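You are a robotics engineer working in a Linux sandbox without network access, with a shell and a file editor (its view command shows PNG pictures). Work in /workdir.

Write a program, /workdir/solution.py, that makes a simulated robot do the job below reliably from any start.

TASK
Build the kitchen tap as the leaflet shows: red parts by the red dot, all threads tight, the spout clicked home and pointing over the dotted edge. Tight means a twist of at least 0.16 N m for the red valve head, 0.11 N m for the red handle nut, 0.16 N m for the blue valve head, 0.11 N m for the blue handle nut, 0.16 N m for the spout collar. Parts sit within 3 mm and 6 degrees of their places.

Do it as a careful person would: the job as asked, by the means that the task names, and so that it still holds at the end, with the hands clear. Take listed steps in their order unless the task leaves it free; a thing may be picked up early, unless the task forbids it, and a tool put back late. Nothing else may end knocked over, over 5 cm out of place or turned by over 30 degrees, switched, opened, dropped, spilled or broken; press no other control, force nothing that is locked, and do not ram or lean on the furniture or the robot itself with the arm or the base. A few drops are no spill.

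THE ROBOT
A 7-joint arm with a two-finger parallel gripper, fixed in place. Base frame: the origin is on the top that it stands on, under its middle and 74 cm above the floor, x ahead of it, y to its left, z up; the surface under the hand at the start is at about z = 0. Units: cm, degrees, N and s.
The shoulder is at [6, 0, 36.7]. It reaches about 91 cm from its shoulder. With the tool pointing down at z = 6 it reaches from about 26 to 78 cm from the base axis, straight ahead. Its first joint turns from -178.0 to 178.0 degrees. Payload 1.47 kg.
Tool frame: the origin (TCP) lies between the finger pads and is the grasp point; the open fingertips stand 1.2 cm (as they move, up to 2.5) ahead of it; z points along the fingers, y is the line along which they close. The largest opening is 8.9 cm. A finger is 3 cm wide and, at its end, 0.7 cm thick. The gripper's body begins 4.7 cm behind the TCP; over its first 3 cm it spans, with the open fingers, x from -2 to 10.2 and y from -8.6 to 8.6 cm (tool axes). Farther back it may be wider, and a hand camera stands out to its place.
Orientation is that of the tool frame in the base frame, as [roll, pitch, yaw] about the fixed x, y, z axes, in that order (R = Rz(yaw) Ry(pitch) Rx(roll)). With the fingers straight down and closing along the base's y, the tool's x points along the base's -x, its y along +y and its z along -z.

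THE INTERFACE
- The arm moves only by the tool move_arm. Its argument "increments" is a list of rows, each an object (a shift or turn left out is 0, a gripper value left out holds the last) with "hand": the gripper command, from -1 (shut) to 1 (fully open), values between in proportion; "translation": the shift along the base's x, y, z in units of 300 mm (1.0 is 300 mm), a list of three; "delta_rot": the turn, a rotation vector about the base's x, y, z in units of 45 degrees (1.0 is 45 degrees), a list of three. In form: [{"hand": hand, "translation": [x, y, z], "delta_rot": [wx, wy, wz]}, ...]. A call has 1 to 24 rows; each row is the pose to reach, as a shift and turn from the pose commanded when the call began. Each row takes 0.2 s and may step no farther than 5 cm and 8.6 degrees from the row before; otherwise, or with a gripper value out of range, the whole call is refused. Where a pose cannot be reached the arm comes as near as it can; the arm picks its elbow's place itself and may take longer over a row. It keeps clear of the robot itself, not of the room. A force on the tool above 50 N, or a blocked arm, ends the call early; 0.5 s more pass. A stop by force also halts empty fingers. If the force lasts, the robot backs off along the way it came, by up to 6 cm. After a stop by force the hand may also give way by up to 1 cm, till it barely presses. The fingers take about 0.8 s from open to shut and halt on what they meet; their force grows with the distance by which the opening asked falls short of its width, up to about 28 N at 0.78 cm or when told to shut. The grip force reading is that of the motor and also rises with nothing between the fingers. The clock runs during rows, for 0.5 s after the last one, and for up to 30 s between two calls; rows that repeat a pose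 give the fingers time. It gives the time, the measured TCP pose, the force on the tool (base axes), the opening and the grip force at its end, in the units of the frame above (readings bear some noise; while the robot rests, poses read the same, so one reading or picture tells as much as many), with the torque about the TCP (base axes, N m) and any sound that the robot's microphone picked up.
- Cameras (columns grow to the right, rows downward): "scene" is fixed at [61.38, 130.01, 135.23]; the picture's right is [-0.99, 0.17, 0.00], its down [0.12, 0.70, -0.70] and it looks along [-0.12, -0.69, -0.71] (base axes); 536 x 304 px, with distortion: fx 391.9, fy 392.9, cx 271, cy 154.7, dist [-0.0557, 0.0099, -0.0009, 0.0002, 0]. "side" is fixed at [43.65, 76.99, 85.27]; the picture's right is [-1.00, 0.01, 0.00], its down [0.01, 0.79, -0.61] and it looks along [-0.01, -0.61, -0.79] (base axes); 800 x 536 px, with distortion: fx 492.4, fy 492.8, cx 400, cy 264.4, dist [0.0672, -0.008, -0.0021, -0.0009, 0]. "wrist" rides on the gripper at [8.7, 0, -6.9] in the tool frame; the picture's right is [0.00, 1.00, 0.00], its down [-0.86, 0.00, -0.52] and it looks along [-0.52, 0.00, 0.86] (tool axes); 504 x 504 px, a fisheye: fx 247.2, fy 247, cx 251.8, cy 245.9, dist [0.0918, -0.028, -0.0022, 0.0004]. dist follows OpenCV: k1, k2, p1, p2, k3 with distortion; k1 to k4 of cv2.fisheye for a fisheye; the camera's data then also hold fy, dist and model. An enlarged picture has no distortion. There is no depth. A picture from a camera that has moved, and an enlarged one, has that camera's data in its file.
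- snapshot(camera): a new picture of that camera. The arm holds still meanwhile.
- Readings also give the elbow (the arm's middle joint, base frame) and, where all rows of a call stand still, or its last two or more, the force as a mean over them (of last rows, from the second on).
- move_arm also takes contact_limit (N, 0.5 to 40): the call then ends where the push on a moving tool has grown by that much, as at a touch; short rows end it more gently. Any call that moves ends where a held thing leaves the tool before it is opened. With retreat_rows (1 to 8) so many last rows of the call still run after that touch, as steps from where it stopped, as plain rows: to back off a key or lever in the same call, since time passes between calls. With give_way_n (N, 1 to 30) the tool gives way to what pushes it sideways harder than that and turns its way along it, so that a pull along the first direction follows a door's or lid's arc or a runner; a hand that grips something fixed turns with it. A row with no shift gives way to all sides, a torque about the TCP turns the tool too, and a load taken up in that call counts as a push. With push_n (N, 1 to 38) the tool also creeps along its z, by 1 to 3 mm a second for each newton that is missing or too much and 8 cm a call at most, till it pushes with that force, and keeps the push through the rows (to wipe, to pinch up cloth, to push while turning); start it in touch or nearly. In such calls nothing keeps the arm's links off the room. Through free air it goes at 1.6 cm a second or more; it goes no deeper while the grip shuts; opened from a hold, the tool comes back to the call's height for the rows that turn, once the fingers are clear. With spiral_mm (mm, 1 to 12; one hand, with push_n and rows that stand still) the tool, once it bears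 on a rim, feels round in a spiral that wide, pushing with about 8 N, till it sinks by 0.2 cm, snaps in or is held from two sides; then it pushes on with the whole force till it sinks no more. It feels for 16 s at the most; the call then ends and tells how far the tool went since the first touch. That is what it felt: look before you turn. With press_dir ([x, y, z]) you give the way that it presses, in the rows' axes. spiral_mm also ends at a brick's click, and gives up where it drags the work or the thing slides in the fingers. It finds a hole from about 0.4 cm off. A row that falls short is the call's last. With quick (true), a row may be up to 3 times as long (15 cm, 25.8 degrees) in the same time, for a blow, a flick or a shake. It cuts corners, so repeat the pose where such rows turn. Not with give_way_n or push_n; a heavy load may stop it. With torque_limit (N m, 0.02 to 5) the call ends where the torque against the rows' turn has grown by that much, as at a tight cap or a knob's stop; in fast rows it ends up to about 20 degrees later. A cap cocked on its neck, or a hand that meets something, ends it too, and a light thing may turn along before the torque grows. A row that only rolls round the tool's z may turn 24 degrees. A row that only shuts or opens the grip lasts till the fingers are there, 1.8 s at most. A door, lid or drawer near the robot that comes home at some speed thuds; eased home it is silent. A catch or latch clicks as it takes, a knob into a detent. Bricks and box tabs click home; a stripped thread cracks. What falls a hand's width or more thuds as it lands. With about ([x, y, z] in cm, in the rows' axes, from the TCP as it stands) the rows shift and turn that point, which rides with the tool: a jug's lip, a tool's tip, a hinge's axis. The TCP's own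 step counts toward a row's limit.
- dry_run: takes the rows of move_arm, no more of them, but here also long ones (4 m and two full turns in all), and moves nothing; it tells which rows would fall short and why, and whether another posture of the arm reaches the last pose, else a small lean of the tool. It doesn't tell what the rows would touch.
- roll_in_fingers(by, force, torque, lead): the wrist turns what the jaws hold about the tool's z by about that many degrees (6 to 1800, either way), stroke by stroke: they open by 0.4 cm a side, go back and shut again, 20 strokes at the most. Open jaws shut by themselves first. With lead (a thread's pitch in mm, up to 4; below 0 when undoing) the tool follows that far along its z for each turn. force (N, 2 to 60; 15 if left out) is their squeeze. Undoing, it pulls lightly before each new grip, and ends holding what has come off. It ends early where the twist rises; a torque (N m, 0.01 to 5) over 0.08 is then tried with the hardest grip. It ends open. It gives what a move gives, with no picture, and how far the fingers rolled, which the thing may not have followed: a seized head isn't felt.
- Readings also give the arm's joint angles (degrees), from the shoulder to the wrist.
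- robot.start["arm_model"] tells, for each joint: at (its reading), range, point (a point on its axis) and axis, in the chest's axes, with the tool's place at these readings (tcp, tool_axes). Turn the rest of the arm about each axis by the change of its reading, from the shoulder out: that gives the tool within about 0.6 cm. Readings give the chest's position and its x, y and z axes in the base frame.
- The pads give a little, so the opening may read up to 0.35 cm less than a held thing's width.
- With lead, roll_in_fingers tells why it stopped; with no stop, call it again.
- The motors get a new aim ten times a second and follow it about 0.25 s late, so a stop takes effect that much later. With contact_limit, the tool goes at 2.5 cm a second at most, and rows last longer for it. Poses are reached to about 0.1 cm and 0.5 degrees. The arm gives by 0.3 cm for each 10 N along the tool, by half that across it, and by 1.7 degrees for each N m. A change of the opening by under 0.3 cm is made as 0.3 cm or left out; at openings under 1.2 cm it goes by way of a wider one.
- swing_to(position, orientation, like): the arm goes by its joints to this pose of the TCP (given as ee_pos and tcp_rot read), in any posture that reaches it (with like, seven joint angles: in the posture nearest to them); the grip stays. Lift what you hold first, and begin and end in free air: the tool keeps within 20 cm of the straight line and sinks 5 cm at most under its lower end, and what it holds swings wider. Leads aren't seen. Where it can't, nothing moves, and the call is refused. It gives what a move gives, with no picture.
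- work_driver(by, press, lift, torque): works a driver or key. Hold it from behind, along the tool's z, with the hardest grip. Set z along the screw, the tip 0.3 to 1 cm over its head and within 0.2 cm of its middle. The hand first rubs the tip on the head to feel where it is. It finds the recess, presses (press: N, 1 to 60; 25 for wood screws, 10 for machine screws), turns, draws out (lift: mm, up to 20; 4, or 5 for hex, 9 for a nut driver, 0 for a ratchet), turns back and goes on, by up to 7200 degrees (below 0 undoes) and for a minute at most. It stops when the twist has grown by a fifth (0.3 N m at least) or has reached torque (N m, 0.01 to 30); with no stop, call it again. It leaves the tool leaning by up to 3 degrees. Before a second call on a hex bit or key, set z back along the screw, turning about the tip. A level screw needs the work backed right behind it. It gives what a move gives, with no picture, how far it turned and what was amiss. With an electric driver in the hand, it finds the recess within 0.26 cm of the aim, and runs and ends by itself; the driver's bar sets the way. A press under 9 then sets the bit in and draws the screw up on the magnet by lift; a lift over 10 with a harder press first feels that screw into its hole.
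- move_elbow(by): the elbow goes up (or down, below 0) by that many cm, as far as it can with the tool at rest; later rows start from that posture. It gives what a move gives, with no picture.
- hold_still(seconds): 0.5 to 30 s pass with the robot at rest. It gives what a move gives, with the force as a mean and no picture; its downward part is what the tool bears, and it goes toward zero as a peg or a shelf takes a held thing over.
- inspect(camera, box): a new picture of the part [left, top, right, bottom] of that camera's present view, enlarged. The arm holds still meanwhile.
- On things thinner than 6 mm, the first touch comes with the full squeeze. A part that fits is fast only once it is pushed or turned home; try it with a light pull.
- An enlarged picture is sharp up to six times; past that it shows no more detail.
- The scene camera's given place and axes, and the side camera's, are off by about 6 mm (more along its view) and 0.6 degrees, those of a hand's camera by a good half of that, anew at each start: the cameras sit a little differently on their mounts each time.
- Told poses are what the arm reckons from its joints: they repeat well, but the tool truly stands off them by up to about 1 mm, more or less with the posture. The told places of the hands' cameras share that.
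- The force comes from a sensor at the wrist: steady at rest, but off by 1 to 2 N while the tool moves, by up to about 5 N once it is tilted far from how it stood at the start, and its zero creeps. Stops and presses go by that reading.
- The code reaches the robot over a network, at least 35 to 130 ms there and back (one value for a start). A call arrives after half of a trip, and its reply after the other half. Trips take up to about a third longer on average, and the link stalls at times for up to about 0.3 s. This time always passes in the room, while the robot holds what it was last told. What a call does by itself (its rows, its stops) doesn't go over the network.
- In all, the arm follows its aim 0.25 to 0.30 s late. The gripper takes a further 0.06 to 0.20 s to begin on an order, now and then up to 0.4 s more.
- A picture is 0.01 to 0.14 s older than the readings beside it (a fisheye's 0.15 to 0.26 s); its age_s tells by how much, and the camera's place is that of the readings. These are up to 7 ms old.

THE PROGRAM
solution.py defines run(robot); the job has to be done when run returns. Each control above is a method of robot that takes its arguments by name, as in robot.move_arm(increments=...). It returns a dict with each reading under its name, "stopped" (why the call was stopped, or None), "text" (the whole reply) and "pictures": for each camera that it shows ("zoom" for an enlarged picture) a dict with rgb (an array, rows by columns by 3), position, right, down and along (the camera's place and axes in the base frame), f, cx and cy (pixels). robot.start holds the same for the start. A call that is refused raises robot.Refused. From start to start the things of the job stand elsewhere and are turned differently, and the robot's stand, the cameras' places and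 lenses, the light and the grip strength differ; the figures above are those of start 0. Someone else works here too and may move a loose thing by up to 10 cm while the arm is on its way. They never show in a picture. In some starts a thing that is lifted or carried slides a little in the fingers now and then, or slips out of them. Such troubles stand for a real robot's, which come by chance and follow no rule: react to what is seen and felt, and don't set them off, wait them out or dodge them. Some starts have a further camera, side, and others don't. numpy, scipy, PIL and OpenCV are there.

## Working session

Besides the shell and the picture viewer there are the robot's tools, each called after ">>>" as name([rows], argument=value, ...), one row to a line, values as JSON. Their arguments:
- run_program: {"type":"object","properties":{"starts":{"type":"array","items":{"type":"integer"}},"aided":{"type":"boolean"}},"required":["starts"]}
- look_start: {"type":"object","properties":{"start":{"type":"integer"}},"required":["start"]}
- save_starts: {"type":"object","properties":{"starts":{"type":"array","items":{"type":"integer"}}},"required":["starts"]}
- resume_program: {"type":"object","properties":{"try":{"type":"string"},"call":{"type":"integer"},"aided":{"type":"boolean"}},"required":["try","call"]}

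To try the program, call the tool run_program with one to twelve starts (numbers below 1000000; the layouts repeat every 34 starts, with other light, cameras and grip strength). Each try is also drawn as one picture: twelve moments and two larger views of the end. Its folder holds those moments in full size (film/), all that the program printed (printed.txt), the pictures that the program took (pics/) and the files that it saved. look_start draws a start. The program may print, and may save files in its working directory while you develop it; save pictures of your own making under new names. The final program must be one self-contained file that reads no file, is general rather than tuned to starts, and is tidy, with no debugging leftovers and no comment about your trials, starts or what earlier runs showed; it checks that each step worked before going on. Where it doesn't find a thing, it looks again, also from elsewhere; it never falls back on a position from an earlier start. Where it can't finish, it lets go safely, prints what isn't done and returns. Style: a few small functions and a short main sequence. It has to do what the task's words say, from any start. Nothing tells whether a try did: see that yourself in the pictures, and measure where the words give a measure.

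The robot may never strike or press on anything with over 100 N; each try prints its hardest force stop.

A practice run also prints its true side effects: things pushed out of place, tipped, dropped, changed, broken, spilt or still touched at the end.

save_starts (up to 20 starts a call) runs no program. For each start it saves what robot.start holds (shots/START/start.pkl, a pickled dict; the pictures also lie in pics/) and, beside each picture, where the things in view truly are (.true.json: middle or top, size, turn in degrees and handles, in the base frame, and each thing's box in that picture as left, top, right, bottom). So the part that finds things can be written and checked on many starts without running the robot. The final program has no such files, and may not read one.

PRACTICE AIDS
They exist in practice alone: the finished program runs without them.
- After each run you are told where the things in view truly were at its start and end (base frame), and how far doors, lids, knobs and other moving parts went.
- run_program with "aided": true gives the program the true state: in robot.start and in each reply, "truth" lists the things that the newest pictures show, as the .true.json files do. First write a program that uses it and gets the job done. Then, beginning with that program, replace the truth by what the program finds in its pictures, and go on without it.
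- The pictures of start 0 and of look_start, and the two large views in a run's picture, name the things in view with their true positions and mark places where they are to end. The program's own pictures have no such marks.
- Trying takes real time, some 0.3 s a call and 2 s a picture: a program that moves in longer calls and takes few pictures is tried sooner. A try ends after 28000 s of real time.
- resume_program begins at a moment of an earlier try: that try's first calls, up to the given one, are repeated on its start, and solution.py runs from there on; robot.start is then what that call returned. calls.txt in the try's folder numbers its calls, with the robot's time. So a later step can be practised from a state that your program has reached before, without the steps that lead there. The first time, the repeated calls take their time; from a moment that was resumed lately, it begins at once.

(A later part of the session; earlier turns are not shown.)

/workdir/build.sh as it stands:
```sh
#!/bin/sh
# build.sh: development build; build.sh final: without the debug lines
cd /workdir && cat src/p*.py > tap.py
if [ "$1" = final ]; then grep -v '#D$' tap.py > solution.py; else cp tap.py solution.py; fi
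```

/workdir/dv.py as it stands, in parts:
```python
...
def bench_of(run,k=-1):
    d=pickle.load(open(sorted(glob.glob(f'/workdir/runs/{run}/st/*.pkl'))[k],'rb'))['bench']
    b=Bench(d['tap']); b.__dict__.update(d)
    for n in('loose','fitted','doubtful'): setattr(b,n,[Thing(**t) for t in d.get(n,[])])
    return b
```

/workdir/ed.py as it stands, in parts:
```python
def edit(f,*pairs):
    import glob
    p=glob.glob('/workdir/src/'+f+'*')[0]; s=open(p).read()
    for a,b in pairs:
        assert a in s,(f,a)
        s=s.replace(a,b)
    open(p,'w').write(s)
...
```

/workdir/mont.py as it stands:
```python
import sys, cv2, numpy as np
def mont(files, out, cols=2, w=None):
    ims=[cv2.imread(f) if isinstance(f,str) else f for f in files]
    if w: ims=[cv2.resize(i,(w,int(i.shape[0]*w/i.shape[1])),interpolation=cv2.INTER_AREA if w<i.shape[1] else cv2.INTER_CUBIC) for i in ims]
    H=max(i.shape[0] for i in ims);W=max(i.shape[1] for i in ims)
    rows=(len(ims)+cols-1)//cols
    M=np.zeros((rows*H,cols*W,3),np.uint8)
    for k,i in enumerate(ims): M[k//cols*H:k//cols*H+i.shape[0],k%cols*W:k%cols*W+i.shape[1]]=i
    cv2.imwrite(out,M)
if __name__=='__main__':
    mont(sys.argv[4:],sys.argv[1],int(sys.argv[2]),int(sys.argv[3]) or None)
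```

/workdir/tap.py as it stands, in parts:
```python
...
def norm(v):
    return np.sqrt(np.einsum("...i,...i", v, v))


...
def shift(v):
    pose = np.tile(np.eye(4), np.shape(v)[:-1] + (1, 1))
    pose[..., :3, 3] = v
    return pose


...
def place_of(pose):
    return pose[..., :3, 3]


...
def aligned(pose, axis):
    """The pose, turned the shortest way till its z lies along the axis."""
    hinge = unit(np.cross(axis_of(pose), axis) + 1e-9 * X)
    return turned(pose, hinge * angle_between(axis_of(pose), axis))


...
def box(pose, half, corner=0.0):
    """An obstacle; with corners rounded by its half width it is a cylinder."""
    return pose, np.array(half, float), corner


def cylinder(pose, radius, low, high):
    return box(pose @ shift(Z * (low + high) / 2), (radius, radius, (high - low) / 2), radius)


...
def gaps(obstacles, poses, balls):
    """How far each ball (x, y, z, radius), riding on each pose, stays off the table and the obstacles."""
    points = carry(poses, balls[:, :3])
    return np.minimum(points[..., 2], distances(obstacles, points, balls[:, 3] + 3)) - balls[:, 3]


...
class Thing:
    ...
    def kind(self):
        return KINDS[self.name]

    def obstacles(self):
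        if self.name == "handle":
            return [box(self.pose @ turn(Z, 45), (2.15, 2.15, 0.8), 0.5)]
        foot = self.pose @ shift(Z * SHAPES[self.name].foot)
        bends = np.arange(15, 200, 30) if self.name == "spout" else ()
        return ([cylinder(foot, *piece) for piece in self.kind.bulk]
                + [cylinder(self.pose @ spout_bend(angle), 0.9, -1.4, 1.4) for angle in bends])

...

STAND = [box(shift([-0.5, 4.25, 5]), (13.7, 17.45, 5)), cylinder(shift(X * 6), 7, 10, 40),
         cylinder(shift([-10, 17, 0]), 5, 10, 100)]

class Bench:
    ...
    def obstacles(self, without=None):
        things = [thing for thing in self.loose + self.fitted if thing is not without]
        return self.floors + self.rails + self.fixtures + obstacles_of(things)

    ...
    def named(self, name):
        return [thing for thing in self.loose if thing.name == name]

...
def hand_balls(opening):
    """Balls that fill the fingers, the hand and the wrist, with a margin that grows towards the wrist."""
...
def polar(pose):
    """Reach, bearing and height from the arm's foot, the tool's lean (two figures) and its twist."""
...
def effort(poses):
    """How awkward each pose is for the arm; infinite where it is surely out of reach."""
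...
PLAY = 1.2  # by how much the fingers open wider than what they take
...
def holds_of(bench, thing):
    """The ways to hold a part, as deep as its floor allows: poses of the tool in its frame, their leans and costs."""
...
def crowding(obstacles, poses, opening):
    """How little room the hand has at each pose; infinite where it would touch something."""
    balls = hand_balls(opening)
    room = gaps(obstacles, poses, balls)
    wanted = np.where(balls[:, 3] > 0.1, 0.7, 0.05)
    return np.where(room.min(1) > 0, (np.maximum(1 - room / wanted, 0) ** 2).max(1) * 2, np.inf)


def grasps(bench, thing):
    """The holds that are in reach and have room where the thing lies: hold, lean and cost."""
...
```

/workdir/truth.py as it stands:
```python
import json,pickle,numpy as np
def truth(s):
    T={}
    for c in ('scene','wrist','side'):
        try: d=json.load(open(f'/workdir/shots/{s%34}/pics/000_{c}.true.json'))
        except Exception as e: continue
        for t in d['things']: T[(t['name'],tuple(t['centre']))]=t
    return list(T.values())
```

```bash
cd /workdir && cat dbg.py dev.py s11.py lg.sh py; cat dv.py
```

```text
"development logging; lines that use it are stripped from the final program"
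import re,os,sys,time,pickle,numpy as np,cv2
np.set_printoptions(precision=2,suppress=True,linewidth=250,legacy='1.25')
LIVE='/runs/' in os.getcwd(); T0=time.time(); clock=[0]; count=[0]
LIMIT=[float(v) for v in open('/workdir/limit.txt').read().split()]; troubles=[0]
def say(*x):
    x=[round(float(v),2) if isinstance(v,(float,np.floating)) else v for v in x]
    if LIVE:
        with open('log.txt','a') as f: print(*x,file=f)
        if x[0]=='TROUBLE': troubles[0]+=1
        if time.time()-T0>LIMIT[0] or troubles[0]>=LIMIT[1]: raise RuntimeError('dev limit')
    elif os.environ.get('SAY'): print(*x)
def extra(r): return ' '.join(l for l in r['text'].split('\n') if not re.match(r'(clock|ee_pos|tcp_rot|force|torque|opening|grasp_force|joint|elbow|chest|mean|stopped in)',l))[:200]
def draw(view,shape,pose,size=300):
    im=(255*(view.rgb[...,::-1]/255.)**.8).astype(np.uint8); k=size/im.shape[1]; im=cv2.resize(im,(size,size),interpolation=cv2.INTER_AREA)
    p=shape.outline((view.eye-pose[:3,3])@pose[:3,:3])[0]
    for u in (view.project(p[::3]@pose[:3,:3].T+pose[:3,3])+.5)*k-.5:
        if abs(u).max()<3000: cv2.circle(im,(int(u[0]*16),int(u[1]*16)),9,(0,255,0),-1,cv2.LINE_AA,4)
    return im
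def keep(views,thing,tag=''):
    if not LIVE: return
    SH=sys._getframe(1).f_globals['SHAPES']; os.makedirs('k',exist_ok=True)
    for v in views:
        im=draw(v,SH[thing.name],thing.pose); cv2.putText(im,f'{count[0]} {tag} {thing.name} {thing.score:.2f}',(2,12),0,.45,(0,0,255)); cv2.imwrite(f'k/{count[0]:03d}.jpg',im)
        pickle.dump(dict(name=thing.name,pose=thing.pose,tag=tag,v=dict(pose=v.pose,f=v.f,centre=v.centre,pixel=v.pixel,jpg=cv2.imencode('.png',v.rgb)[1],clear=np.packbits(v.clear))),open(f'k/{count[0]:03d}.pkl','wb')); count[0]+=1
    say('   [k',count[0]-1,']')
def keep_views(views,bench):
    if LIVE: pickle.dump((bench.tap,[dict(pose=v.pose,f=v.f,centre=v.centre,pixel=v.pixel,jpg=cv2.imencode('.png',v.rgb)[1],clear=np.packbits(v.clear)) for v in views]),open(f'survey{bench.surveys}.pkl','wb'))
def state(arm,bench,tag):
    "what a resumed run needs"
    say('==',tag,'clock',arm.reply['clock'],'real',int(time.time()-T0))
    if LIVE:
        os.makedirs('st',exist_ok=True); d=dict(bench.__dict__); d.pop('guesses',0)
        for k in('loose','fitted','doubtful'): d[k]=[t.__dict__ for t in d[k]]
        pickle.dump(dict(bench=d,mount=arm.mount,aim=arm.aim,asked=arm.asked,clock=arm.reply['clock']),open(f"st/{arm.reply['clock']:07.1f}.pkl",'wb'))
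"resuming a development run from a saved state"
import os,glob,pickle,re,numpy as np
def add_picture(robot):
    if robot.start['clock']>0.5:
        pics=robot.snapshot(camera='wrist')['pictures']; r=dict(robot.start); r['pictures']=pics; robot.start=r
def resume(arm,G):
    clock=arm.robot.start['clock']
    if clock<0.5: return None
    start=re.search(r'start(\d+)',os.getcwd()).group(1)
    files=sorted(glob.glob(f'/workdir/runs/*_start{start}/st/{clock:07.1f}.pkl'))
    d=pickle.load(open(files[-1],'rb'))
    arm.mount,arm.aim,arm.asked=d['mount'],d['aim'],d['asked']
    b=G['Bench'](d['bench']['tap']); b.__dict__.update(d['bench'])
    for k in('loose','fitted','doubtful'): setattr(b,k,[G['Thing'](**t) for t in d['bench'].get(k,[])])
    return b
def skip(k):
    import json
    start=re.search(r'start(\d+)',os.getcwd()).group(1)
    return k in json.load(open('/workdir/skip.json')).get(start,[])
def dry(k):
    import json
    start=re.search(r'start(\d+)',os.getcwd()).group(1)
    return k in json.load(open('/workdir/skip.json')).get('dry'+start,[])
from s1 import *
import tap
class FakeArm:
    def can_follow(s,*a): return True
    def set_opening(s,*a): pass
for s in map(int,sys.argv[1:]):
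    T,V=tiles(s); b=Bench(T); tr=truth(s)
    ob=pickle.load(open(f'bench{s}.pkl','rb'))
    if not ob.boards: continue
    b.boards,b.floors,b.fixtures=ob.boards,ob.floors[:3],ob.fixtures; b.loose=[Thing(t.name,t.pose) for t in ob.loose]; b.rails=b.find_rails()
    for name,side in LEAFLET:
        c=[t for t in b.loose if t.name==name]
        if not c: b.fitted.append(Thing(name,b.seat(name,side))); continue
        t=c[0]
        if tilt_of(t.pose)<(35 if 'nut' in name else 12):
            t.pose=aligned(t.pose,Z); fl=b.floor_heights(place_of(t.pose)[None])[0]
            if name!='spout': t.pose[2,3]=fl+rise_of(name,0)
        msg=''; t0=time.time()
        for k in range(3):
            try: p=plan_for(FakeArm(),b,t,side)
            except Trouble as e: msg+=' NOPLAN'; break
            g=t.pose@p.hold; lean=angle_between(axis_of(p.hold),-Z)
            if lean>1 or not p.onto_tap: msg+=f' [h{place_of(p.hold)[:2].round(1)} {"tap" if p.onto_tap else "stand"} tilt {tilt_of(t.pose):.0f} lean {lean:.0f} pick {polar(g)[[0,3,4,5]].round()} put {polar(p.goal@p.hold)[[0,3,4,5]].round()} rest {tilt_of(p.goal):.0f} at {local(T,place_of(p.goal)).round()}]'
            if p.onto_tap: break
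            t.pose=aligned(p.goal,Z) if tilt_of(p.goal)<50 else p.goal
            t.pose[2,3]=b.floor_heights(place_of(t.pose)[None])[0]+rise_of(name,tilt_of(t.pose))
        if msg or time.time()-t0>3: print(s,name,msg,round(time.time()-t0,1))
        b.loose.remove(t); b.fitted.append(Thing(name,b.seat(name,side)))
#!/bin/sh
# compact view of a log
grep -v "^      \|\[k \|^places" runs/$1/log.txt | sed -e 's/array(//g; s/\])/]/g; s/  */ /g; s/\[ /[/g; s/ \]/]/g; s/ ,/,/g; s/\b0\.\([0-9]\)/.\1/g; s/-0\.\([],  ]\)/0\1/g' -e "s/'//g" | cut -c1-${2:-200}
#!/bin/sh
cd /workdir && PYTHONPATH=/workdir:$PYTHONPATH exec python3 "$@"
"dev helpers"
import sys,glob,re,pickle,time; sys.path.insert(0,'/workdir')
from tap import *
from mont import mont
from truth import truth
np.set_printoptions(precision=2,suppress=True,linewidth=190)
KIND={'chrome rosette':'rosette','fibre gasket':'gasket','valve plunger':'plunger','chrome shroud':'shroud','cross handle':'handle','red valve head':'red head','blue valve head':'blue head','red handle nut':'red nut','blue handle nut':'blue nut','spout collar':'collar'}
def dataset(s): return pickle.load(open(glob.glob(f'/workdir/runs/00[68]_start{s}/views.pkl')[0],'rb'))
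STARTS=[0,1,2,4,5,7,10,11,13,14,16,18,23,25,27,31]
def mk(v,mount=np.eye(4),z=1.0):
    A=np.array([v['right'],v['down'],v['along']]).T; d=A@[(252-v['cx'])/v['f'],(252-v['cy'])/v['f'],1]
    hand=()
    if 'R' in v:
        P=shift(v['p']); P[:3,:3]=v['R']; b=hand_balls(8.9); b=b[b[:,2]>-7]; hand=np.column_stack([carry(P,b[:,:3]),b[:,3]])
    return View(v,(z-v['position'][2])/d[2],mount,hand)
def overlay(view,items,crop=None,size=400,gamma=.7):
    im=(255*(view.rgb[...,::-1]/255.)**gamma).astype(np.uint8); o=np.zeros(2); k=size/im.shape[1]
    if crop is not None:
        c=view.project(np.array(crop[0],float)); h=crop[1]/local(view.pose,np.array(crop[0],float))[2]*view.f; k=size/(2*h); o=c-h
    im=cv2.warpAffine(im,np.array([[k,0,-o[0]*k],[0,k,-o[1]*k]]),(size,size),flags=cv2.INTER_CUBIC)
    for sh,pose in items:
        sh=SHAPES[sh] if isinstance(sh,str) else sh
        p,_,w=sh.outline(local(pose,view.eye))
        for u in (view.project(carry(pose,p[::2]))-o)*k:
            if abs(u).max()<3000: cv2.circle(im,(int(u[0]*16),int(u[1]*16)),10,(0,255,0),-1,cv2.LINE_AA,4)
    return im
def tpose(t): return shift(t['centre'])@turn(Z,t['yaw'])@turn(Y,t['tilt'])
def mount(s):
    x=np.load(f'/workdir/cal{s}.npy'); return shift(x[:3])@turn(np.degrees(x[3:6]))
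def parfit(make,x0,views,spans,free=None):
    "make(x)->(shape,pose); fits x by edges"
    x=np.array(x0,float); logs=[v.logs() for v in views]
    from scipy.spatial import cKDTree
    for span in spans:
        sh,pose=make(x); J=[];r=[];W=[]
        alt=[make(x+0.02*np.eye(len(x))[k]) for k in range(len(x))]
        for v,L in zip(views,logs):
            p,a,w,o,c=edges_in(v,sh,pose,span)
            if len(p)==0: continue
            cols=[]
            for s2,p2 in alt:
                q=carry(p2,s2.outline(local(p2,v.eye))[0]); d,i=cKDTree(q).query(p)
                cols.append(np.clip(((q[i]-p)*a).sum(1)/0.02,-2,2)*(d<.15))
            J.append(np.array(cols).T); r.append(o); W.append(w*c)
        J=np.vstack(J);r=np.hstack(r);W=np.hstack(W); st=np.zeros(len(x))
        for _ in range(5):
            T=J.T*W/(1+((r-J@st)/(span/3))**2); st=np.linalg.solve(T@J+.02*np.eye(len(x)),T@r)
        x+=st
    return x
def loadpic(f,M=np.eye(4),z=3):
    import json
    j=json.load(open(f[:-4]+'.json')); j['rgb']=cv2.imread(f)[...,::-1].copy(); j['position']=np.array(j['position']); return mk(j,M,z)
def devarm(robot,M):
    if 'wrist' not in (robot.start.get('pictures') or {}):
        r=robot.hold_still(seconds=.5); r['pictures']=robot.snapshot(camera='wrist')['pictures']; robot.start=r
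    a=Arm(robot); a.mount=M; return a
_log=None
def say(*x):
    global _log
    if _log is None: _log=open('log.txt','w')
    print(*x,file=_log,flush=True)
def extra(r): return ' '.join(l for l in r['text'].split('\n') if not re.match(r'(clock|ee_pos|tcp_rot|force|torque|opening|grasp_force|joint|elbow|chest|mean|stopped in)',l))[:300]
def shapefit(make,x0,groups,spans):
    "groups: [(pose,views)], all poses fitted along with the shape's figures"
    from scipy.spatial import cKDTree
    x=np.array(x0,float); poses=[g[0] for g in groups]; n=len(x)
    for span in spans:
        sh=make(x); alt=[make(x+0.01*np.eye(n)[k]) for k in range(n)]; J=[];r=[];W=[]
        for gi,(_,views) in enumerate(groups):
            pose=poses[gi]
            for v in views:
                p,a,w,o,c=edges_in(v,sh,pose,span)
                if len(p)==0: continue
                B=np.zeros((len(p),n+6*len(groups)))
                for k,s2 in enumerate(alt):
                    q=carry(pose,s2.outline(local(pose,v.eye))[0]); d,i=cKDTree(q).query(p); B[:,k]=np.clip(((q[i]-p)*a).sum(1)/0.01,-2,2)*(d<.04)
                B[:,n+6*gi:n+6*gi+6]=np.hstack([a,np.radians(np.cross(p-place_of(pose),a))*10])
                J.append(B); r.append(o); W.append(w*c)
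        J=np.vstack(J);r=np.hstack(r);W=np.hstack(W); st=np.zeros(J.shape[1])
        for _ in range(5):
            T=J.T*W/(1+((r-J@st)/(span/3))**2); st=np.linalg.solve(T@J+.02*np.eye(len(st)),T@r)
        x+=st[:n]; poses=[shift(st[n+6*g:n+6*g+3])@turned(P,10*st[n+6*g+3:n+6*g+6]) for g,P in enumerate(poses)]
    return x,poses
def profile_view(v,P,h,rmax=2,k=130,gamma=.55,shape=None):
    ax=axis_of(P); e=unit(np.cross(ax,v.eye-place_of(P))); foot=place_of(P)-ax*h/2
    hs=np.arange(-.5,h+.5,1/k); rs=np.arange(-rmax,rmax,1/k)
    im=cv2.remap(v.rgb,np.float32(v.project(foot+hs[None,:,None]*ax+rs[:,None,None]*e)),None,1); im=(255*(im[...,::-1]/255.)**gamma).astype(np.uint8).copy()
    for a in np.arange(0,h+.5,.5): cv2.putText(im,f'{a:g}',(int((a+.5)*k)-5,24),0,.4,(0,255,255)); cv2.line(im,(int((a+.5)*k),0),(int((a+.5)*k),10),(0,255,255))
    if shape is not None:
        for s in(-1,1): cv2.polylines(im,[np.int32([((p[1]+h/2+.5)*k,(s*p[0]+rmax)*k) for p in shape.profile])],False,(0,255,0))
    return im
def unpack(d):
    v=View.__new__(View); v.pose,v.f,v.centre,v.pixel=d['pose'],d['f'],d['centre'],d['pixel']; v.rgb=cv2.imdecode(d['jpg'],1)
    v.clear=np.unpackbits(d['clear'])[:v.rgb.shape[0]*v.rgb.shape[1]].reshape(v.rgb.shape[:2]); v.told=v.pose; return v
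def survey_of(run,n=1):
    T,V=pickle.load(open(f'/workdir/runs/{run}/survey{n}.pkl','rb')); return T,[unpack(d) for d in V]
def kept(run,n):
    d=pickle.load(open(f'/workdir/runs/{run}/k/{n:03d}.pkl','rb')); return Thing(d['name'],d['pose']),unpack(d['v'])
def bench_of(run,k=-1):
    d=pickle.load(open(sorted(glob.glob(f'/workdir/runs/{run}/st/*.pkl'))[k],'rb'))['bench']
    b=Bench(d['tap']); b.__dict__.update(d)
    for n in('loose','fitted','doubtful'): setattr(b,n,[Thing(**t) for t in d.get(n,[])])
    return b
```

View /workdir/start0/pics/000_side.png

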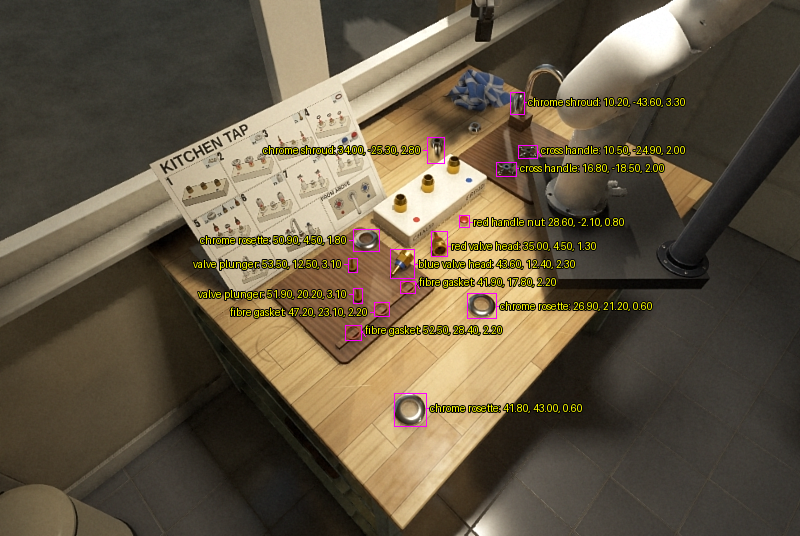

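```bash
cd /workdir && cat s1.py | head -30; cat > s21.py <<'E'
from dv import *
import tap
for run in ['016_start25','016_start7','016_start4','016_start12','016_start0']:
    b=bench_of(run,0)
    for t in b.named('blue nut'):
        t.pose=aligned(t.pose,Z); t.pose[2,3]=0.8
        holds,leans,costs=holds_of(b,t)
        P=t.pose@holds; e=effort(P)
        ok=np.isfinite(e+costs)
        cr=crowding(b.obstacles(t),P[ok],t.kind.width+PLAY)
        print(run,place_of(t.pose),polar(t.pose)[:2],'n',len(holds),'reach',ok.sum(),'room',np.isfinite(cr).sum(), 'grasps',len(grasps(b,t)))
        g=grasps(b,t)
        for h,l,c in g[:3]: print('   ',l,round(c,1),polar(t.pose@h).round())
E
./py s21.py; for s in $(seq 0 33); do ./py -c "
from truth import truth
import numpy as np
for t in truth($s):
    c=np.array(t['centre']); r=np.hypot(c[0]-6,c[1])
    if r<24: print($s,t['name'],c.round(1),round(r,1),t['tilt'])
"; done
```

```text
from dv import *
taps=pickle.load(open('taps.pkl','rb'))
def tiles(s,names=('tile',)):
    T,M=taps[s]; return T,[mk(v,M) for v in dataset(s)['views'] if v['name'] in names]
def body_crop(im,T,k=6):
    # to body frame picture
    us=np.arange(-60,60,1/k); vs=np.arange(-32,46,1/k)
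    p=carry(T,np.stack([*np.meshgrid(us,vs),np.zeros((len(vs),len(us)))],-1))
    return cv2.remap(im,np.float32((p[...,:2]-MAP_CORNER)/MAP_CELL),None,cv2.INTER_LINEAR)
if __name__=='__main__':
  out=[]
  for s in (0,5,11,25):
    T,V=tiles(s); t=time.time()
    tot=np.zeros((800,800,3),np.float32); n=np.zeros((800,800),np.float32); busy=[]
    for v in V:
        im,sh=top_view(v,v.logs(),1.2); tot+=im*sh[...,None]; n+=sh
    im=np.uint8(np.clip(np.exp(tot/np.maximum(n,1)[...,None]),0,255))
    out.append(body_crop(im[...,::-1].copy(),T)); print(s,len(V),time.time()-t,[round(v.pixel,3) for v in V])
  mont(out,'t.png',2)
016_start25 [  9.98 -14.38   0.8 ] [ 14.92 -74.52] n 8688 reach 0 room 0 grasps 0
016_start7 [  9.85 -14.45   0.8 ] [ 14.95 -75.07] n 8688 reach 0 room 0 grasps 0
016_start4 [17.3  -7.95  0.8 ] [ 13.82 -35.13] n 8688 reach 0 room 0 grasps 0
016_start12 [17.26  1.8   0.8 ] [11.4  9.1] n 8688 reach 0 room 0 grasps 0
016_start0 [  6.41 -18.08   0.8 ] [ 18.08 -88.69] n 8688 reach 0 room 0 grasps 0
0 cross handle [ 16.8 -18.5   2. ] 21.4 0
0 red handle nut [28.6 -2.1  0.8] 22.7 0
0 blue handle nut [  6.4 -18.    2. ] 18.0 0
1 cross handle [25.  -1.2  2. ] 19.0 0
1 cross handle [ 25.  -10.2   2. ] 21.6 0
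1 blue handle nut [17.3 -8.2  2. ] 14.0 0
2 cross handle [25.  -6.2  2. ] 20.0 0
2 blue handle nut [ 17.3 -13.2   2. ] 17.4 0
3 cross handle [ 14.7 -20.4   2. ] 22.2 0
3 blue handle nut [  4.3 -19.7   2. ] 19.8 0
4 cross handle [25.  -1.2  2. ] 19.0 0
4 cross handle [ 25.  -10.2   2. ] 21.6 0
4 blue handle nut [17.3 -8.2  2. ] 14.0 0
5 chrome rosette [23.3  6.4  0.6] 18.4 0
5 cross handle [ 13.3 -22.1   2. ] 23.3 0
5 blue handle nut [  2.9 -21.6   2. ] 21.8 0
6 cross handle [25.  -1.2  2. ] 19.0 0
6 cross handle [ 25.  -10.2   2. ] 21.6 0
6 blue handle nut [17.3 -8.2  2. ] 14.0 0
7 cross handle [ 20.4 -15.    2. ] 20.8 0
7 cross handle [ 14.  -21.3   2. ] 22.8 0
7 blue handle nut [ 10.  -14.5   2. ] 15.0 0
8 chrome rosette [29.3  3.4  0.6] 23.5 0
8 cross handle [ 16.8 -18.5   2. ] 21.4 0
8 blue handle nut [  6.4 -18.    2. ] 18.0 0
9 cross handle [ 16.8 -18.5   2. ] 21.4 0
9 blue handle nut [  6.4 -18.    2. ] 18.0 0
10 cross handle [25.1  5.7  2. ] 19.9 0
10 cross handle [24.9 -3.3  2. ] 19.2 0
10 blue handle nut [17.2 -1.1  2. ] 11.3 0
11 fibre gasket [17.   7.2  2.2] 13.1 0
11 fibre gasket [17.  -0.3  2.2] 11.0 0
11 chrome rosette [ 11.8 -22.    0.6] 22.8 0
11 fibre gasket [17.  -7.8  2.2] 13.5 0
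11 valve plunger [27.7 -4.6  3.1] 22.2 0
11 valve plunger [23.7 -0.1  3.1] 17.7 0
11 red valve head [22.6 16.3  1.3] 23.3 98
11 blue valve head [25.  -9.5  4.5] 21.2 0
12 cross handle [25.   8.8  2. ] 20.9 0
12 cross handle [25.  -0.2  2. ] 19.0 0
12 blue handle nut [17.3  1.8  2. ] 11.4 0
13 chrome shroud [  9.4 -19.9   2.8] 20.2 0
13 cross handle [ 24.6 -10.7   2. ] 21.5 0
13 blue handle nut [20.6 -3.9  2. ] 15.1 0
14 chrome rosette [27.   1.   0.6] 21.0 0
14 cross handle [ 13.3 -22.1   2. ] 23.3 0
14 blue handle nut [  2.9 -21.6   2. ] 21.8 0
15 cross handle [25.  -1.2  2. ] 19.0 0
15 cross handle [ 25.  -10.2   2. ] 21.6 0
15 blue handle nut [17.3 -8.2  2. ] 14.0 0
16 chrome rosette [21.1 17.5  0.6] 23.1 0
16 fibre gasket [17.   7.2  2.2] 13.1 0
16 fibre gasket [17.  -0.3  2.2] 11.0 0
16 fibre gasket [17.  -7.8  2.2] 13.5 0
16 valve plunger [26.7  1.5  3.1] 20.8 0
16 valve plunger [21.   2.1  3.1] 15.1 0
16 red valve head [ 17.2 -19.2   1.3] 22.2 98
16 blue valve head [25.  -9.5  4.5] 21.2 0
17 cross handle [25.  -6.2  2. ] 20.0 0
17 blue handle nut [ 17.3 -13.2   2. ] 17.4 0
18 cross handle [25.   8.8  2. ] 20.9 0
18 cross handle [25.  -0.2  2. ] 19.0 0
18 blue handle nut [17.3  1.8  2. ] 11.4 0
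19 cross handle [25.3  7.8  2. ] 20.8 0
19 cross handle [25.4 -1.2  2. ] 19.4 0
19 blue handle nut [17.7  0.8  2. ] 11.7 0
20 fibre gasket [17.   7.2  2.2] 13.1 0
20 fibre gasket [17.  -0.3  2.2] 11.0 0
20 fibre gasket [17.  -7.8  2.2] 13.5 0
20 valve plunger [25.1 -4.8  3.1] 19.7 0
20 valve plunger [21.1 -0.9  3.1] 15.1 0
20 blue valve head [25.  -9.5  4.5] 21.2 0
21 cross handle [ 25.  -11.2   2. ] 22.1 0
21 red handle nut [21.2  7.5  0.8] 16.9 0
21 blue handle nut [ 17.3 -18.2   2. ] 21.4 0
22 cross handle [25.   8.8  2. ] 20.9 0
22 cross handle [25.  -0.2  2. ] 19.0 0
22 blue handle nut [17.3  1.8  2. ] 11.4 0
23 blue handle nut [  1.8 -17.3   2. ] 17.8 0
24 chrome rosette [26.6  8.8  0.6] 22.4 0
24 cross handle [ 16.8 -18.5   2. ] 21.4 0
24 red handle nut [23.9 -3.4  0.8] 18.2 0
24 blue handle nut [  6.4 -18.    2. ] 18.0 0
25 cross handle [ 20.4 -15.    2. ] 20.8 0
25 cross handle [ 14.  -21.3   2. ] 22.8 0
25 blue handle nut [ 10.  -14.5   2. ] 15.0 0
26 cross handle [25.   8.8  2. ] 20.9 0
26 cross handle [25.  -0.2  2. ] 19.0 0
26 blue handle nut [17.3  1.8  2. ] 11.4 0
27 cross handle [ 24.6 -10.7   2. ] 21.5 0
27 blue handle nut [20.6 -3.9  2. ] 15.1 0
28 cross handle [ 19.9 -15.8   2. ] 21.0 0
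28 cross handle [ 13.8 -22.3   2. ] 23.6 0
28 blue handle nut [  9.5 -15.6   2. ] 16.0 0
29 cross handle [ 16.8 -18.5   2. ] 21.4 0
29 blue handle nut [  6.4 -18.    2. ] 18.0 0
30 cross handle [25.   8.8  2. ] 20.9 0
30 cross handle [25.  -0.2  2. ] 19.0 0
30 blue handle nut [17.3  1.8  2. ] 11.4 0
31 blue handle nut [  1.6 -18.    2. ] 18.5 0
32 chrome rosette [28.2  4.9  0.6] 22.7 0
32 cross handle [ 13.3 -22.1   2. ] 23.3 0
32 blue handle nut [  2.9 -21.6   2. ] 21.8 0
33 chrome rosette [16.5 18.7  0.6] 21.4 0
33 cross handle [25.  -6.2  2. ] 20.0 0
33 blue handle nut [ 17.3 -13.2   2. ] 17.4 0
```

```bash
cd /workdir && sed -i 's/t.pose\[2,3\]=0.8/t.pose[2,3]=2.0/' s21.py && ./py s21.py
```

```text
016_start25 [  9.98 -14.38   2.  ] [ 14.92 -74.52] n 8688 reach 1014 room 2 grasps 0
016_start7 [  9.85 -14.45   2.  ] [ 14.95 -75.07] n 8688 reach 1016 room 2 grasps 0
016_start4 [17.3  -7.95  2.  ] [ 13.82 -35.13] n 8688 reach 912 room 259 grasps 249
    22.0 0.9 [ 14. -35.   4.  -3.  22.   9.]
    22.0 0.9 [ 14. -35.   4.  -3.  22.   9.]
    22.0 1.0 [ 14. -35.   4.  -9.  20.  24.]
016_start12 [17.26  1.8   2.  ] [11.4  9.1] n 8688 reach 710 room 119 grasps 117
    30.0 1.1 [11.  9.  4. -3. 30.  6.]
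    30.0 1.1 [11.  9.  4.  5. 30. -9.]
    30.0 1.1 [ 11.   9.   4. -11.  28.  21.]
016_start0 [  6.41 -18.08   2.  ] [ 18.08 -88.69] n 8688 reach 1478 room 401 grasps 320
    14.0 0.7 [ 18. -89.   4.  -3.  14.  14.]
    14.0 0.7 [ 18. -89.   4.  -7.  12.  29.]
    14.0 0.7 [ 17. -89.   4.  -3.  14.  14.]
```

```bash
cd /workdir && cat > s22.py <<'E'
from dv import *
import tap
for run in ['016_start25','016_start7']:
    b=bench_of(run,0)
    for t in b.loose: print(t.name,place_of(t.pose).round(1),end='; ')
    print()
    for t in b.named('blue nut'):
        t.pose=aligned(t.pose,Z); t.pose[2,3]=2.0
        holds,leans,costs=holds_of(b,t)
        P=t.pose@holds; e=effort(P)
        ok=np.isfinite(e+costs); P=P[ok]
        balls=hand_balls(t.kind.width+PLAY)
        groups={'floors':b.floors,'rails':b.rails,'stand':STAND,'fix':b.fixtures[3:]}
        for o in b.loose:
            if o is not t and norm(place_of(o.pose-t.pose))<30: groups[o.name+str(place_of(o.pose).round())]=o.obstacles()
        for k,g in groups.items(): print(k,(gaps(g,P,balls).min(1)>0).sum())
        for keep in (['floors','stand','fix'],[k for k in groups if 'handle' not in k]):
            G=sum([groups[k] for k in keep],[])
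            print(keep,(gaps(G,P,balls).min(1)>0).sum())
E
./py s22.py
```

```text
spout [ 14.2 -32.9  14.7]; shroud [ 37.9 -22.5   2.8]; rosette [51.1 10.9  1.7]; rosette [72.5 24.1  1.6]; rosette [31.8 11.8  0.5]; plunger [51.4 20.3  3.2]; gasket [56.  32.   2.2]; collar [  9.6 -39.4   1. ]; gasket [45.4 21.5  2.2]; plunger [56.4 15.6  3.1]; red head [38.3 23.6  1.4]; gasket [50.7 26.8  2.2]; blue head [46.9 17.3  2.3]; handle [ 20.4 -14.9   1.9]; blue nut [ 10.  -14.4   2.3]; handle [ 14.2 -21.2   2. ]; shroud [ -0.2 -30.7   3.1]; red nut [ 29.1 -28.    0.8]; 
floors 824
rails 878
stand 2
fix 878
spout[ 14. -33.  15.] 679
shroud[ 38. -23.   3.] 878
collar[ 10. -39.   1.] 878
handle[ 20. -15.   2.] 847
handle[ 14. -21.   2.] 872
shroud[ -0. -31.   3.] 874
red nut[ 29. -28.   1.] 878
['floors', 'stand', 'fix'] 2
['floors', 'rails', 'stand', 'fix', 'spout[ 14. -33.  15.]', 'shroud[ 38. -23.   3.]', 'collar[ 10. -39.   1.]', 'shroud[ -0. -31.   3.]', 'red nut[ 29. -28.   1.]'] 2
spout [ 14.1 -33.   14.6]; rosette [55.1  8.5  1.7]; red head [65.8 37.8  1.2]; shroud [ 26.5 -31.9   2.7]; shroud [ 41.  -17.7   2.7]; rosette [70.3 32.1  0.6]; collar [ 19.7 -27.5   2.1]; rosette [29.6 13.1  0.5]; gasket [45.3 21.4  2.2]; blue head [49.8 14.5  4.5]; plunger [58.2 20.7  3.1]; gasket [55.9 32.1  2. ]; gasket [50.5 26.7  2. ]; plunger [55.4 26.1  3.1]; handle [ 20.3 -15.    1.9]; handle [ 14.  -21.3   1.9]; red nut [  0.8 -27.5   1.2]; blue nut [  9.9 -14.4   2.1]; 
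floors 827
rails 880
stand 2
fix 880
spout[ 14. -33.  15.] 696
shroud[ 26. -32.   3.] 880
collar[ 20. -27.   2.] 868
handle[ 20. -15.   2.] 848
handle[ 14. -21.   2.] 874
red nut[  1. -27.   1.] 878
['floors', 'stand', 'fix'] 2
['floors', 'rails', 'stand', 'fix', 'spout[ 14. -33.  15.]', 'shroud[ 26. -32.   3.]', 'collar[ 20. -27.   2.]', 'red nut[  1. -27.   1.]'] 2
```

```bash
cd /workdir && ls shots/25/pics shots/12/pics; ./py -c "
import cv2,numpy as np
a=cv2.imread('shots/25/pics/000_scene.png'); b=cv2.imread('shots/12/pics/000_scene.png'); c=cv2.imread('shots/25/pics/000_wrist.png')
print(a.shape,b.shape)
g=lambda i:(255*(i/255.)**.6).astype(np.uint8)
cv2.imwrite('t.png',np.vstack([cv2.resize(g(i),(1072,608),interpolation=cv2.INTER_CUBIC) for i in (a,b)]))"
```

```text
shots/12/pics:
000_scene.json
000_scene.png
000_scene.true.json
000_side.json
000_side.png
000_side.true.json
000_wrist.json
000_wrist.png
000_wrist.true.json

shots/25/pics:
000_scene.json
000_scene.png
000_scene.true.json
000_side.json
000_side.png
000_side.true.json
000_wrist.json
000_wrist.png
000_wrist.true.json
(304, 536, 3) (304, 536, 3)
```

View /workdir/t.png

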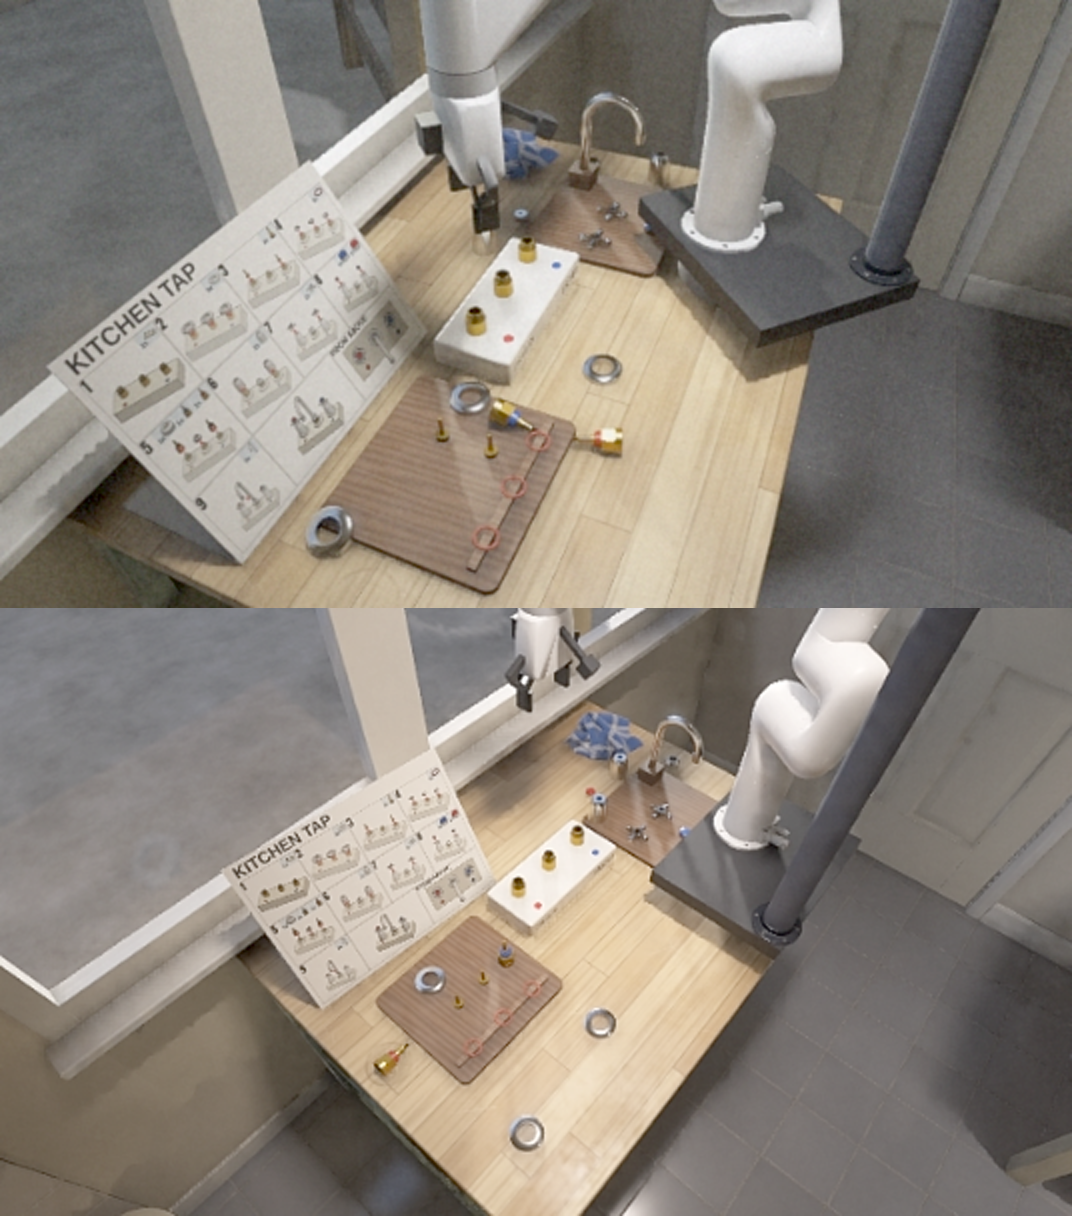

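```bash
cd /workdir && cat ed.py && ./py - <<'E'
from ed import *
edit('p4',("""STAND = [box(shift([-0.5, 4.25, 5]), (13.7, 17.45, 5)), cylinder(shift(X * 6), 7, 10, 40),
         cylinder(shift([-10, 17, 0]), 5, 10, 100)]""",
"""STAND = [box(shift([-0.5, 4.25, 8.5]), (13.7, 17.45, 1.5)), box(shift([-0.5, 4.25, 5]), (13.2, 13, 5)),
         cylinder(shift(X * 6), 7, 10, 40), cylinder(shift([-10, 17, 0]), 5, 10, 100)]"""))
E
./build.sh; cat > s21.py <<'E'
from dv import *
import tap
for run in ['016_start25','016_start7','016_start4','016_start12','016_start0']:
    b=bench_of(run,0); b.fixtures=list(STAND)+b.fixtures[3:]
    for t in b.named('blue nut'):
        t.pose=aligned(t.pose,Z); t.pose[2,3]=2.0
        g=grasps(b,t); print(run,len(g))
        for h,l,c in g[:3]: print('   ',l,round(c,1),polar(t.pose@h).round())
E
./py s21.py
```

```text
def edit(f,*pairs):
    import glob
    p=glob.glob('/workdir/src/'+f+'*')[0]; s=open(p).read()
    for a,b in pairs:
        assert a in s,(f,a)
        s=s.replace(a,b)
    open(p,'w').write(s)
def between(f,a,b,new):
    import glob
    p=glob.glob('/workdir/src/'+f+'*')[0]; s=open(p).read(); i=s.index(a); j=s.index(b,i) if b else len(s)
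    open(p,'w').write(s[:i]+new+s[j:])
016_start25 12
    14.0 4.2 [ 16. -75.   4.   0.  14.  -0.]
    14.0 4.2 [ 16. -75.   4.   0.  14.  -0.]
    -54.0 6.1 [  16.  -73.    4.  -25.   48. -152.]
016_start7 15
    14.0 4.1 [ 16. -75.   4.  -0.  14.   0.]
    14.0 4.1 [ 16. -75.   4.  -0.  14.   0.]
    -54.0 5.8 [  16.  -73.    4.  -26.   48. -152.]
016_start4 242
    22.0 0.9 [ 14. -35.   4.  -3.  22.   9.]
    22.0 0.9 [ 14. -35.   4.  -3.  22.   9.]
    22.0 1.0 [ 14. -35.   4.  -9.  20.  24.]
016_start12 112
    30.0 1.1 [11.  9.  4. -3. 30.  6.]
    30.0 1.1 [11.  9.  4.  5. 30. -9.]
    30.0 1.1 [ 11.   9.   4. -11.  28.  21.]
016_start0 282
    14.0 0.7 [ 18. -89.   4.  -3.  14.  14.]
    14.0 0.7 [ 18. -89.   4.  -7.  12.  29.]
    14.0 0.7 [ 17. -89.   4.  -3.  14.  14.]
```

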